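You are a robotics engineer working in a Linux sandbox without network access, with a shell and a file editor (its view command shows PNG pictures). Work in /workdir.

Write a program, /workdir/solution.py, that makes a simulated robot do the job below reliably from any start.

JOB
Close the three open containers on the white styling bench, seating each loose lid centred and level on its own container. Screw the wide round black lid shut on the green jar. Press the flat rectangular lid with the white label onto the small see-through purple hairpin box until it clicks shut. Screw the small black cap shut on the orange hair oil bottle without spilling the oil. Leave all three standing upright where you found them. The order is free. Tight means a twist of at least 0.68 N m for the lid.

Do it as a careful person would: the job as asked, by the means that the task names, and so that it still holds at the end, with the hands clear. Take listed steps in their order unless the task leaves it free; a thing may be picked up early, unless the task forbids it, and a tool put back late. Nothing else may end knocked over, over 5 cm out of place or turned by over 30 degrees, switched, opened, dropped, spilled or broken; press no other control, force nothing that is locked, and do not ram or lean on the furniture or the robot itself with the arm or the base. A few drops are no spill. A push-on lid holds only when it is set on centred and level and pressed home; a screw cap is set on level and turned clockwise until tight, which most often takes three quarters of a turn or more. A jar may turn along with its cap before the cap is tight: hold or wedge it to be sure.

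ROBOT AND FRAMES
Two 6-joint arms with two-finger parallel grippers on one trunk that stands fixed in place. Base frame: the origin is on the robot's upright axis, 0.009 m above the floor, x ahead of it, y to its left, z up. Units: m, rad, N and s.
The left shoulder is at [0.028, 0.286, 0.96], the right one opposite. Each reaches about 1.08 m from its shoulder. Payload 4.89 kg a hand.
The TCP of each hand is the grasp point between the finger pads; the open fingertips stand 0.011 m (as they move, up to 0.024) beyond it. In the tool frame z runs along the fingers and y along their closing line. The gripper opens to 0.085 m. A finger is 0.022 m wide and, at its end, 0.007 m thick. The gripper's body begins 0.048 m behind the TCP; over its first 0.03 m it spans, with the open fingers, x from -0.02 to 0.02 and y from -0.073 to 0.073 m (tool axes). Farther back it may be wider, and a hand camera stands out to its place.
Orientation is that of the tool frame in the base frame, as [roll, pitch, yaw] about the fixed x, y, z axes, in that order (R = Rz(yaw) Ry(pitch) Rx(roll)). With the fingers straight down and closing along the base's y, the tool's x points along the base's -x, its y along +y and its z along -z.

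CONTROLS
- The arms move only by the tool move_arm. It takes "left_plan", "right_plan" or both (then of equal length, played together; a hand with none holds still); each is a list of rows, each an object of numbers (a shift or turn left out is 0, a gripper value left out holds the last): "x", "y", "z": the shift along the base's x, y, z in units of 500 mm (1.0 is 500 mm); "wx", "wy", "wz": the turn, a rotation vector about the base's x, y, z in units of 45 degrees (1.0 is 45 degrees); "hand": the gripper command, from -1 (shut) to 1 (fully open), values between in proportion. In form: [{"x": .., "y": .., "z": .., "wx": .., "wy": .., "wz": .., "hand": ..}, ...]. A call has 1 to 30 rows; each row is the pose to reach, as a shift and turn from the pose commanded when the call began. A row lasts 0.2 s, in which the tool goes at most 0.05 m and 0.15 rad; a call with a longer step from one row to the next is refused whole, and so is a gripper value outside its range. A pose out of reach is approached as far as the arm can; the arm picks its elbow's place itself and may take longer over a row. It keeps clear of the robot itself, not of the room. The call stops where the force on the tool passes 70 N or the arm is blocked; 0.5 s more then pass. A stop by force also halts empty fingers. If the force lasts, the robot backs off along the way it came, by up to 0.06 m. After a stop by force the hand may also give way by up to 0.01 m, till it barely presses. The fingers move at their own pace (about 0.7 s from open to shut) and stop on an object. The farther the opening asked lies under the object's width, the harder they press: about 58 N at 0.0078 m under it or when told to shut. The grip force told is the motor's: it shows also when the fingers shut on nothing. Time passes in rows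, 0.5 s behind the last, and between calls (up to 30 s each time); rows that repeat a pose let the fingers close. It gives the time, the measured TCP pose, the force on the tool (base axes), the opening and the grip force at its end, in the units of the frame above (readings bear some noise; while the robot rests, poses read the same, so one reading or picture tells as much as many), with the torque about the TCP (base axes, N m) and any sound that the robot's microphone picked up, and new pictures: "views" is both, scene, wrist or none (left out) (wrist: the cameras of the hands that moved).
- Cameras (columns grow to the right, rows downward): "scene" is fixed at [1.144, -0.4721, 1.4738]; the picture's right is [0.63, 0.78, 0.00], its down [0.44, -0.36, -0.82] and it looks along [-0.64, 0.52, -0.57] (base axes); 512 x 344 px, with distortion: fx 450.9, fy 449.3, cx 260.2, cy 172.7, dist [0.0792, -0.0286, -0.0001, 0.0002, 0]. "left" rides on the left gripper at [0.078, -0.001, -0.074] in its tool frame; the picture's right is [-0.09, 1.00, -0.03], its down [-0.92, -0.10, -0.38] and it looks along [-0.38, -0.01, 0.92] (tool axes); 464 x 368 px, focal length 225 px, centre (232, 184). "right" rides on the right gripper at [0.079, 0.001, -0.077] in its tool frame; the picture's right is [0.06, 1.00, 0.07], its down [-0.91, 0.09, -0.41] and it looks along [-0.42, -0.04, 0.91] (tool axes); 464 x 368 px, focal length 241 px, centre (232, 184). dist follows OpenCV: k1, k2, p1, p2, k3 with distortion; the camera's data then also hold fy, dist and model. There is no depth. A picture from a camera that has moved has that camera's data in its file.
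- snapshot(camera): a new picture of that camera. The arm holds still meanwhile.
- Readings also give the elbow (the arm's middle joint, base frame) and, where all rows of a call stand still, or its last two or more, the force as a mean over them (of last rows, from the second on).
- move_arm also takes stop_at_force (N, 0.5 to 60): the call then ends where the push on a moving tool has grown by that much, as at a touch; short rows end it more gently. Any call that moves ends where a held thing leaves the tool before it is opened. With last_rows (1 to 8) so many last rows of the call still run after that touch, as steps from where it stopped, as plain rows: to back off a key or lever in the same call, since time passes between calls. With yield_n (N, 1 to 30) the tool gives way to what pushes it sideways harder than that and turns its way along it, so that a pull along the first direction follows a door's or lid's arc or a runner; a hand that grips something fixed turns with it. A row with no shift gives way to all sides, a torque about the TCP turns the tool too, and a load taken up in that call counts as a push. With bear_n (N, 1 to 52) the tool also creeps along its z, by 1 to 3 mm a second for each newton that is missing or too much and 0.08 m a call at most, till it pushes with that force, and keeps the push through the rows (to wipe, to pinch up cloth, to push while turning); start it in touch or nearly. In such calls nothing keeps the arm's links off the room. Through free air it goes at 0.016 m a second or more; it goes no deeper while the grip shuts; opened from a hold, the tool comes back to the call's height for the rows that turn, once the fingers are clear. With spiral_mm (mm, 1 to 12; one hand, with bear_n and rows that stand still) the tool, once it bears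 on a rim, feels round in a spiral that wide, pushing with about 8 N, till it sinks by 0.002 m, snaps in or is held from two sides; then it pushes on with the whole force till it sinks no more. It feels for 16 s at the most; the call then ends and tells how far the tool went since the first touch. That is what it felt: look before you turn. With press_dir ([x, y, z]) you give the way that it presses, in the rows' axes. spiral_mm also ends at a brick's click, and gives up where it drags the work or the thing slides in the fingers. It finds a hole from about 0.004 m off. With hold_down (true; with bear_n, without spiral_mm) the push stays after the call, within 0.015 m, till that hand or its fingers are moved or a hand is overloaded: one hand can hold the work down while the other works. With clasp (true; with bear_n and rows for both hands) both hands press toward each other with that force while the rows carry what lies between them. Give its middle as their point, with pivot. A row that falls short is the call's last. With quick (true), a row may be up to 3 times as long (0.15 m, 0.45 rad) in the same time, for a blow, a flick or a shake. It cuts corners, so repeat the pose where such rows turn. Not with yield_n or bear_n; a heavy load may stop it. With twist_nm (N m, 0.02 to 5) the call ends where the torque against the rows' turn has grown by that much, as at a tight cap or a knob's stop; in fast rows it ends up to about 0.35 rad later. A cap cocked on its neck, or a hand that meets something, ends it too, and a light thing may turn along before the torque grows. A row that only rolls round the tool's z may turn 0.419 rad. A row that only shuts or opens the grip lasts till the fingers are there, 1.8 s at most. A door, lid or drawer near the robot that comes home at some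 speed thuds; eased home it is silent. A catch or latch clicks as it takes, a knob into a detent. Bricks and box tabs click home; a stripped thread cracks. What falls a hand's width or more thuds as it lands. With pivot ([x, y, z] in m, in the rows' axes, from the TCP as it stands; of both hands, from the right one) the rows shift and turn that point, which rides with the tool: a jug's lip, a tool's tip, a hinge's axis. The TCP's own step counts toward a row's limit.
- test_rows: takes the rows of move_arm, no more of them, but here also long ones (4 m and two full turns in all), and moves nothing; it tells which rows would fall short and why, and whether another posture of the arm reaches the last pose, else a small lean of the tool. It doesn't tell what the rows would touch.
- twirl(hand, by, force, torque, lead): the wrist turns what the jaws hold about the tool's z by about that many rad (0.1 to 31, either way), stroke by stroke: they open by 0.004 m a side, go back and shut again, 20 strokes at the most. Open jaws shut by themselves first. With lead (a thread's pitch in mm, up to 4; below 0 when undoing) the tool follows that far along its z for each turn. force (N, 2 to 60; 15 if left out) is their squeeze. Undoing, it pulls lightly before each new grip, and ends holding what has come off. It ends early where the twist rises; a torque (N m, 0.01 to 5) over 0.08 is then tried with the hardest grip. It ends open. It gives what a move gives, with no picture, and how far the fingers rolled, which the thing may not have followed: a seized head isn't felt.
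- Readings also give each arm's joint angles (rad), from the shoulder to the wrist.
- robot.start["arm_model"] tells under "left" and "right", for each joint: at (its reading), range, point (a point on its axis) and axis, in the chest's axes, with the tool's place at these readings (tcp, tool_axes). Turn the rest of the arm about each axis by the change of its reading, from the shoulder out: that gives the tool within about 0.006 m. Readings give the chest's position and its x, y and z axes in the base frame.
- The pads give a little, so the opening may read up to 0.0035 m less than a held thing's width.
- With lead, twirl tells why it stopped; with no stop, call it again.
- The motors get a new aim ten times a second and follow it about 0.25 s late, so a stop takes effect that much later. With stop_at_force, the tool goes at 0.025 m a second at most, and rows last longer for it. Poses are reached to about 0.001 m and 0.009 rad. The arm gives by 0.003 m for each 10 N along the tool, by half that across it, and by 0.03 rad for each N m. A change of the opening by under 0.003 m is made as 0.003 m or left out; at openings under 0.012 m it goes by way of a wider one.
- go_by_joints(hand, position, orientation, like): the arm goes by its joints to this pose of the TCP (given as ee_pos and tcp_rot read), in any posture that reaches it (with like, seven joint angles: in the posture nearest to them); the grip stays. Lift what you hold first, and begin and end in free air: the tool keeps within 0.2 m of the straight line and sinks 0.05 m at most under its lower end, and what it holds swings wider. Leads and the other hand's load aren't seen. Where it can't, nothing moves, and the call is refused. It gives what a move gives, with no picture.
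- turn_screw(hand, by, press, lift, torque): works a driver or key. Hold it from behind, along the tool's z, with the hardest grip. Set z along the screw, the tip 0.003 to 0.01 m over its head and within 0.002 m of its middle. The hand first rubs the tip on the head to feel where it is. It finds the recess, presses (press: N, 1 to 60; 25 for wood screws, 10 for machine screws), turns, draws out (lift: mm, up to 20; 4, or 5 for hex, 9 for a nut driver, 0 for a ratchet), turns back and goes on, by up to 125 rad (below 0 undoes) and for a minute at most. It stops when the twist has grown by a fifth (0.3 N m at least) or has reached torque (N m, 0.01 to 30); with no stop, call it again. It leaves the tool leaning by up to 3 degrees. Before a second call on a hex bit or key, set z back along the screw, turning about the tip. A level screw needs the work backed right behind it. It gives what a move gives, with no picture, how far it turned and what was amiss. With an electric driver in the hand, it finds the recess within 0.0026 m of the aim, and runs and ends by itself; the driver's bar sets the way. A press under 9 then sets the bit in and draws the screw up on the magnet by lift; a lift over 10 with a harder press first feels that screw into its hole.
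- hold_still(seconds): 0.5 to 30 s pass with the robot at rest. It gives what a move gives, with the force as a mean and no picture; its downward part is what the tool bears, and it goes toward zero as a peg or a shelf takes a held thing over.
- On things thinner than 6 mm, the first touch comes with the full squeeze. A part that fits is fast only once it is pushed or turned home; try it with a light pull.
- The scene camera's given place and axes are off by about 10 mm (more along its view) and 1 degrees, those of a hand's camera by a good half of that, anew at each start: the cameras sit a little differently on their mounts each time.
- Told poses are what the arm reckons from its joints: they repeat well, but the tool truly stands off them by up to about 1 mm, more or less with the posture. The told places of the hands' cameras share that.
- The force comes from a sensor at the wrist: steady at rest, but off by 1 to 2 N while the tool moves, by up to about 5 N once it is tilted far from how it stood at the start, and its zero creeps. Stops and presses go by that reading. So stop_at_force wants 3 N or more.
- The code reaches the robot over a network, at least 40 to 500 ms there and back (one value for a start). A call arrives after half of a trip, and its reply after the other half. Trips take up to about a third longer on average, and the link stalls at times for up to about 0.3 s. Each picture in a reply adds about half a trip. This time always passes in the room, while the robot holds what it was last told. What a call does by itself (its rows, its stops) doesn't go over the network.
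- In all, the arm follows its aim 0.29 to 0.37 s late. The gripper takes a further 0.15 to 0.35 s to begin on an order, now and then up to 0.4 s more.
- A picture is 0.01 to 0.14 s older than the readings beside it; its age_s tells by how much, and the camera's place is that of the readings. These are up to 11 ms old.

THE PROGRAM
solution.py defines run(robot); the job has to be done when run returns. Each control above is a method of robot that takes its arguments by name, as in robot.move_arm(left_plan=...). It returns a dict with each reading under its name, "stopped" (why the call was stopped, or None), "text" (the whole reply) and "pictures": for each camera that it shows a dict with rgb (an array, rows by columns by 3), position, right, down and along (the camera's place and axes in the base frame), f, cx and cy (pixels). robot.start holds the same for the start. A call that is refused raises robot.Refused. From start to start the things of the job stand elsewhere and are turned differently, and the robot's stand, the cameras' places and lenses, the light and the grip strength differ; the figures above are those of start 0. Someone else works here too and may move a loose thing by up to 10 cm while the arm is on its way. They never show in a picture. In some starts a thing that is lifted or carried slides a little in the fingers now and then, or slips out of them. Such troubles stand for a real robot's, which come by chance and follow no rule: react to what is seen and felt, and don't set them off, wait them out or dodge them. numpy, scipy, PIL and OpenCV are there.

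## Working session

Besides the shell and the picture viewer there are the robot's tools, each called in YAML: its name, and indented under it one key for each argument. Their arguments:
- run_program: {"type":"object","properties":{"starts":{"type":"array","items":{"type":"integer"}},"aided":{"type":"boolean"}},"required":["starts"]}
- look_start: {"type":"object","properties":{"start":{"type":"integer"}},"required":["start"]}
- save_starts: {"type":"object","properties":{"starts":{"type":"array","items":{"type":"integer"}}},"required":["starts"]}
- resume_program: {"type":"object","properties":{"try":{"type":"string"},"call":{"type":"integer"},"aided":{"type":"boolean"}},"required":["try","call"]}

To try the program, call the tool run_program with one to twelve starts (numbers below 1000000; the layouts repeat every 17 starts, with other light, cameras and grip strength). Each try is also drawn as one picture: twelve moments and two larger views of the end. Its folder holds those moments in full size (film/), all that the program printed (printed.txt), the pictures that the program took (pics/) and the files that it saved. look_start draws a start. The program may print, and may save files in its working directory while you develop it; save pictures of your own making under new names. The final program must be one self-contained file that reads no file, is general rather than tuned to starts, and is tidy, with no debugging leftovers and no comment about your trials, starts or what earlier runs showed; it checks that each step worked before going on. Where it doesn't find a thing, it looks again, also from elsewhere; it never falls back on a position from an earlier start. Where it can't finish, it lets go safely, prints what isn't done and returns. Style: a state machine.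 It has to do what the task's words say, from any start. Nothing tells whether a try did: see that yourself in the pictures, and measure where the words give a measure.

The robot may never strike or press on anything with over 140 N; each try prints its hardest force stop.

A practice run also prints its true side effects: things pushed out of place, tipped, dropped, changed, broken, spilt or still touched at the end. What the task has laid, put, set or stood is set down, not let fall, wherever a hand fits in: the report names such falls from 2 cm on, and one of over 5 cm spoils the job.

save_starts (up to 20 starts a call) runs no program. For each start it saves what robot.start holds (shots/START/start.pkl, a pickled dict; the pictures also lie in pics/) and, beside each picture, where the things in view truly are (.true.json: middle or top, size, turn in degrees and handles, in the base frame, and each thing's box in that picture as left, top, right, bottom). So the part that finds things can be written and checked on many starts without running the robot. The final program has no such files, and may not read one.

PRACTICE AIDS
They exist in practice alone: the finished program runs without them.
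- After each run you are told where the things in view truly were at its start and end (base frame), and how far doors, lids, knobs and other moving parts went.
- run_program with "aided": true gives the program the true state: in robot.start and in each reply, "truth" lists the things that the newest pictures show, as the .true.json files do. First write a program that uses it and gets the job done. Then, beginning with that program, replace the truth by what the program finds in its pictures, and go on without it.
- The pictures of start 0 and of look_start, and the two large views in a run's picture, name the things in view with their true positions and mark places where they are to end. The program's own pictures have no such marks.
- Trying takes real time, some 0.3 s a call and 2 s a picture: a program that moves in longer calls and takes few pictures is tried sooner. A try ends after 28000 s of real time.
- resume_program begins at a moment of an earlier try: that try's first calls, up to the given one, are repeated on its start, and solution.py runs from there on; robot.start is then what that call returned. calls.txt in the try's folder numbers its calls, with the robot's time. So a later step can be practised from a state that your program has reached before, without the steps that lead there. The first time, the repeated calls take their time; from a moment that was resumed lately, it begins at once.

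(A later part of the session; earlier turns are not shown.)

View /workdir/dev/ends_042.png

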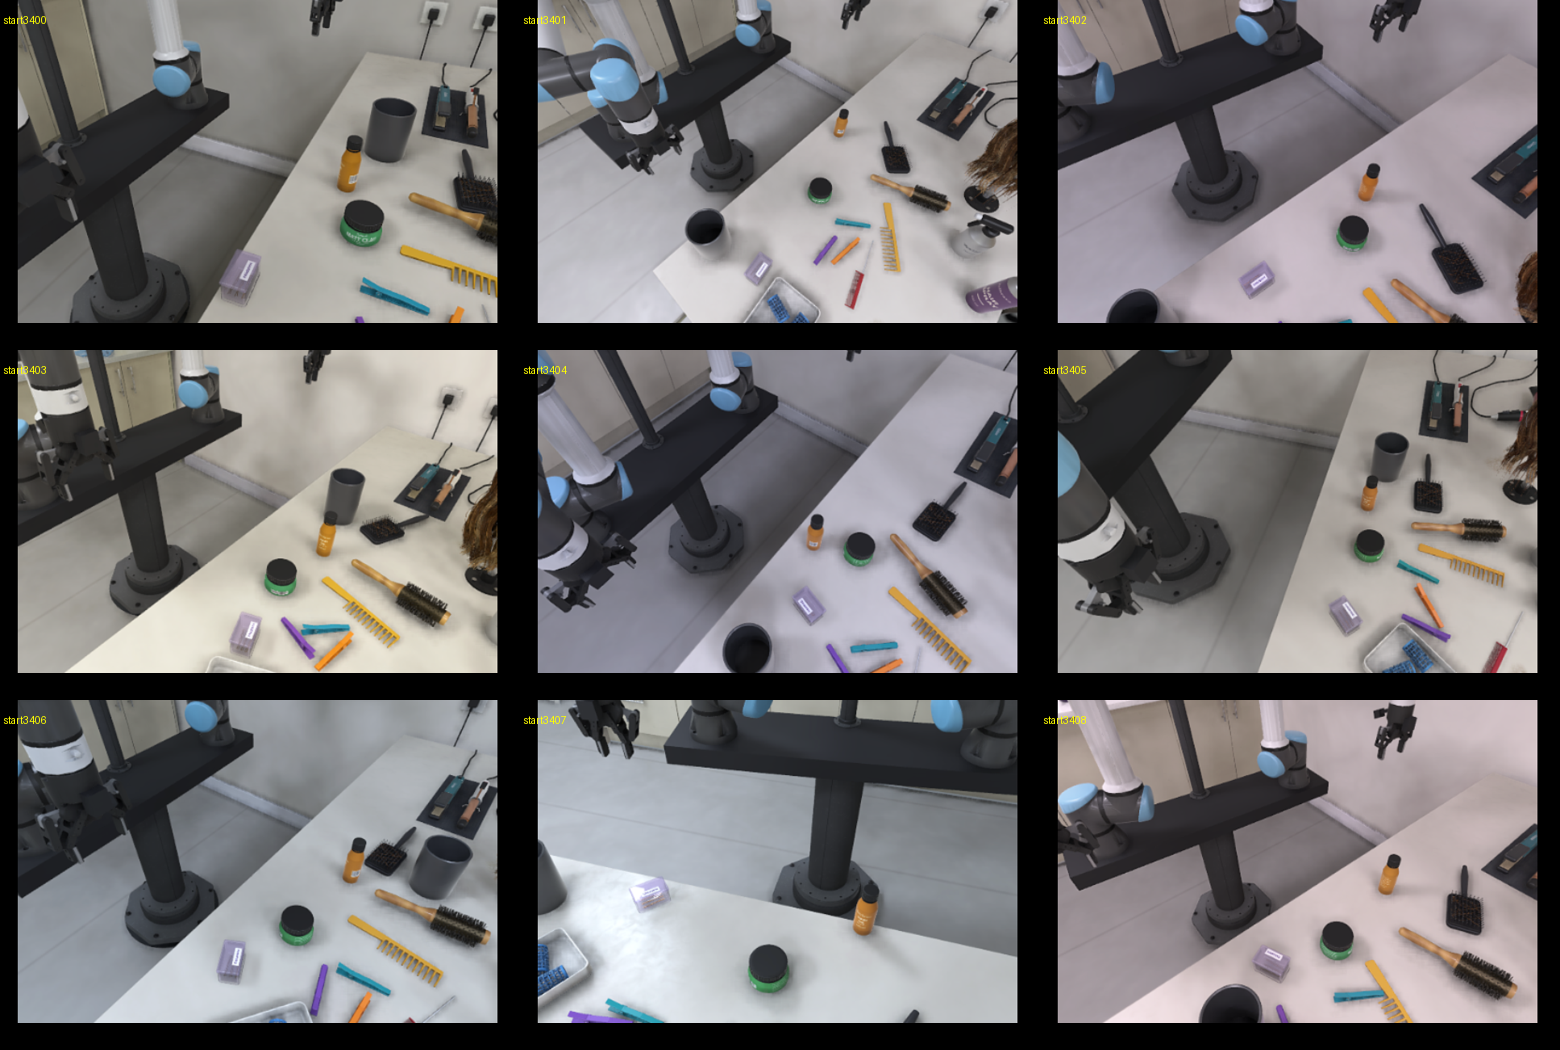

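View /workdir/dev/ends_043.png

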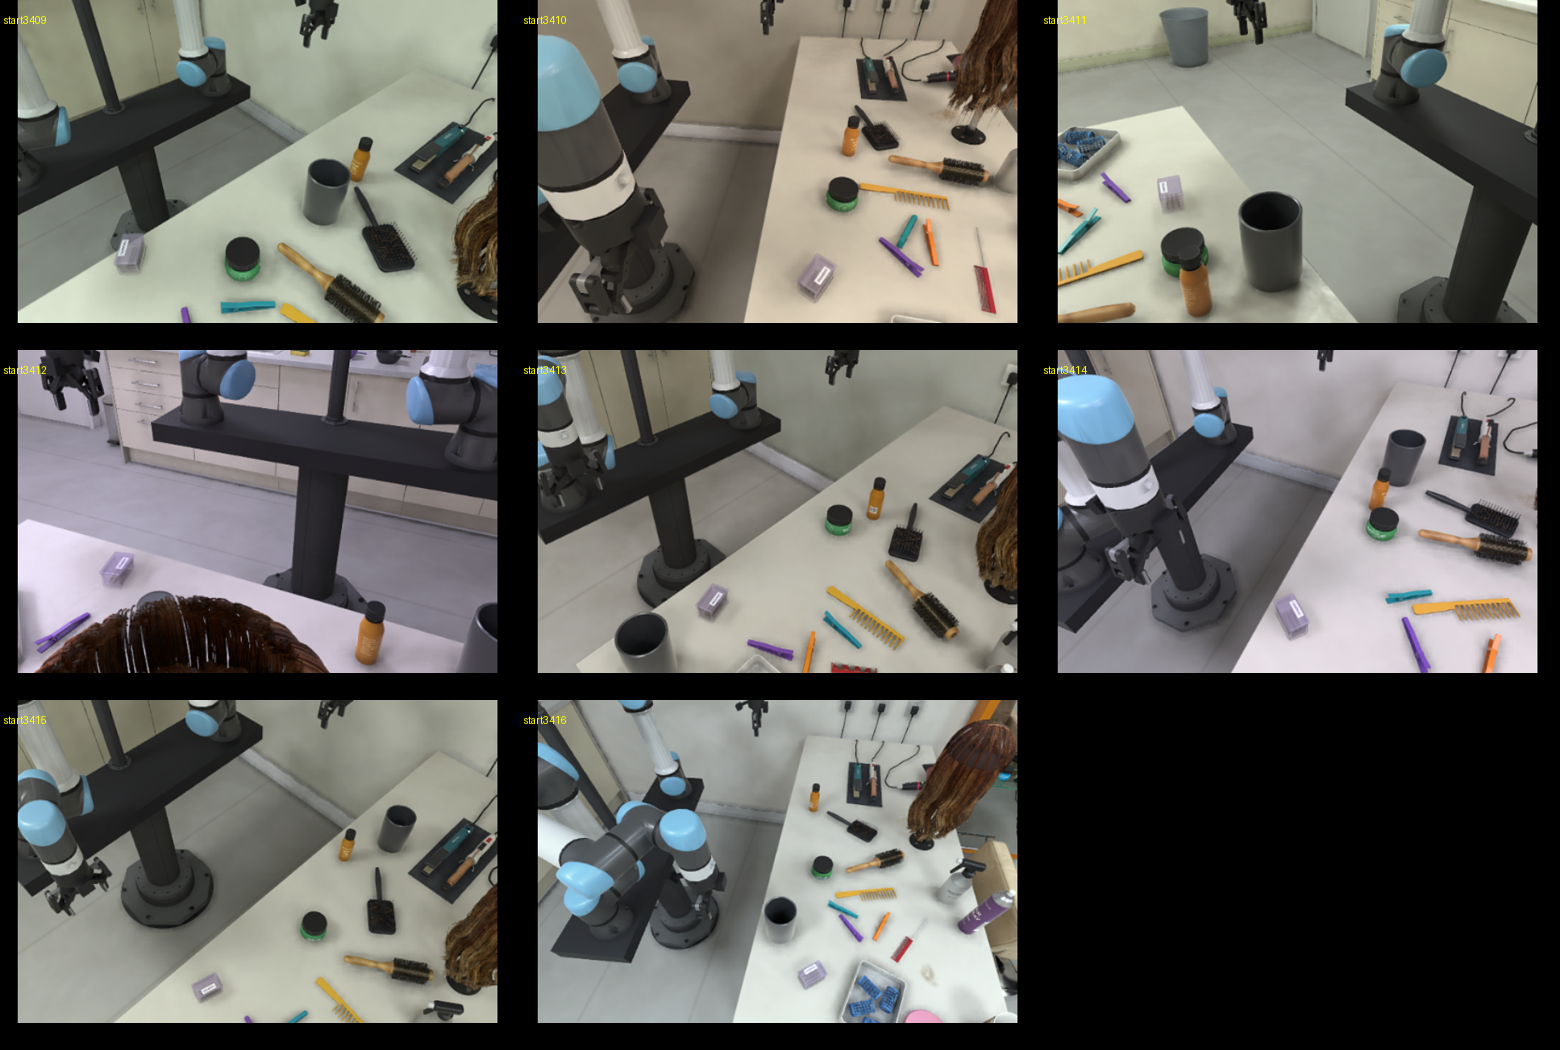

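```bash
cd /workdir && cat dev/ends.py | head -20; d=$(ls -d */*043*3412* */*043*/*3412* 2>/dev/null); echo $d; for x in $d; do [ -d $x ] && ls $x && cat $x/printed.txt; done
```

```text
import sys,glob
from PIL import Image, ImageDraw
ds=sorted(glob.glob(f'/workdir/runs/{sys.argv[1]}_start*'))
im=Image.new('RGB',(520*3,350*((len(ds)+2)//3)))
for i,d in enumerate(ds):
    fs=sorted(glob.glob(d+'/film/*.png')); fs=[f for f in fs if 'end' not in f.split('/')[-1]] or fs
    p=Image.open(fs[-1]).convert('RGB'); p.thumbnail((516,346)); ImageDraw.Draw(p).text((4,14),d.split('_')[-1],fill='yellow')
    im.paste(p,(520*(i%3),350*(i//3)))
im.save('/workdir/dev/a.png')
runs/043_start3412
calls.txt
film
film.png
pics
printed.txt
solution.py
Setback: the right hand was stopped: stopped in row 5 (right hand): the held thing left the tool; the commanded pose is now the measured one
The jar lid is tightened with 1.24 N m.
The cap is tightened with 0.93 N m.
All three are closed and in their places.
```

View /workdir/runs/043_start3412/film.png

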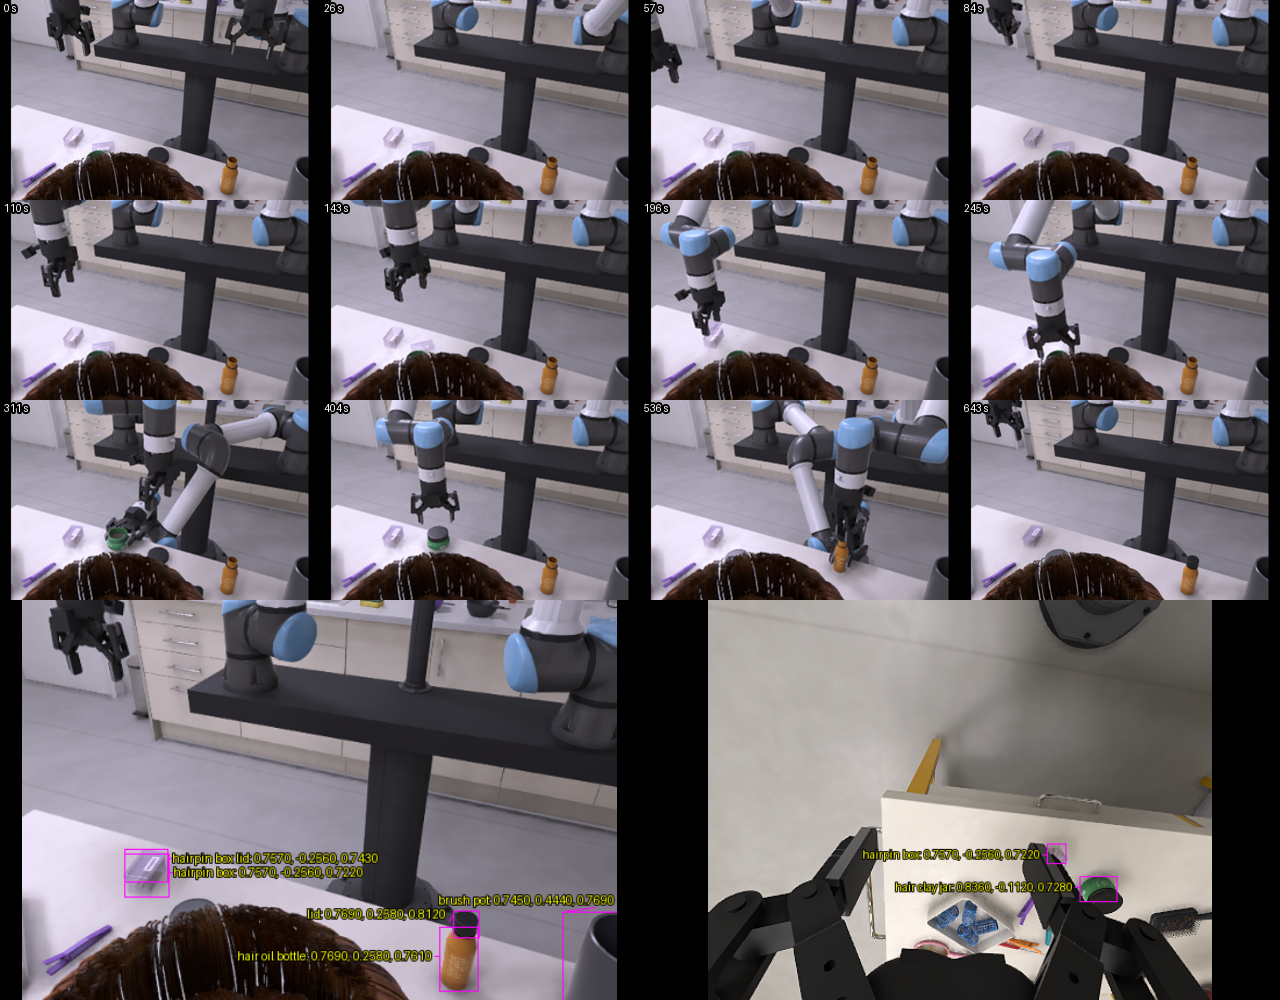

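```bash
cd /workdir && cmp solution.py runs/043_start3412/solution.py && echo same; for d in runs/04[23]_start*; do echo "$(basename $d): $(tr '\n' ' ' < $d/printed.txt | cut -c1-260)"; done
```

```text
same
042_start3400: The jar lid is tightened with 1.30 N m. The cap is tightened with 0.93 N m. All three are closed and in their places. 
042_start3401: The jar lid is tightened with 1.27 N m. The cap is tightened with 0.83 N m. All three are closed and in their places. 
042_start3402: The jar lid is tightened with 1.39 N m. The cap is tightened with 0.98 N m. All three are closed and in their places. 
042_start3403: The jar lid is tightened with 1.20 N m. The cap is tightened with 0.95 N m. All three are closed and in their places. 
042_start3404: The jar lid is tightened with 1.00 N m. The cap is tightened with 0.92 N m. All three are closed and in their places. 
042_start3405: The jar lid is tightened with 1.29 N m. The cap is tightened with 0.98 N m. All three are closed and in their places. 
042_start3406: The jar lid is tightened with 1.22 N m. The cap is tightened with 0.97 N m. All three are closed and in their places. 
042_start3407: The jar lid is tightened with 1.23 N m. The cap is tightened with 1.02 N m. All three are closed and in their places. 
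042_start3408: The jar lid is tightened with 1.40 N m. The cap is tightened with 0.93 N m. All three are closed and in their places. 
043_start3409: The jar lid is tightened with 1.38 N m. The cap is tightened with 0.91 N m. All three are closed and in their places. 
043_start3410: The jar lid is tightened with 1.35 N m. The cap is tightened with 0.98 N m. All three are closed and in their places. 
043_start3411: The jar lid is tightened with 1.32 N m. The cap is tightened with 1.04 N m. All three are closed and in their places. 
043_start3412: Setback: the right hand was stopped: stopped in row 5 (right hand): the held thing left the tool; the commanded pose is now the measured one The jar lid is tightened with 1.24 N m. The cap is tightened with 0.93 N m. All three are closed and in their places. 
043_start3413: The jar lid is tightened with 1.33 N m. The cap is tightened with 0.96 N m. All three are closed and in their places. 
043_start3414: The jar lid is tightened with 1.41 N m. The cap is tightened with 1.01 N m. All three are closed and in their places. 
043_start3415: The jar lid is tightened with 1.29 N m. The cap is tightened with 1.05 N m. All three are closed and in their places. 
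043_start3416: The jar lid is tightened with 1.30 N m. The cap is tightened with 1.09 N m. All three are closed and in their places. 
```

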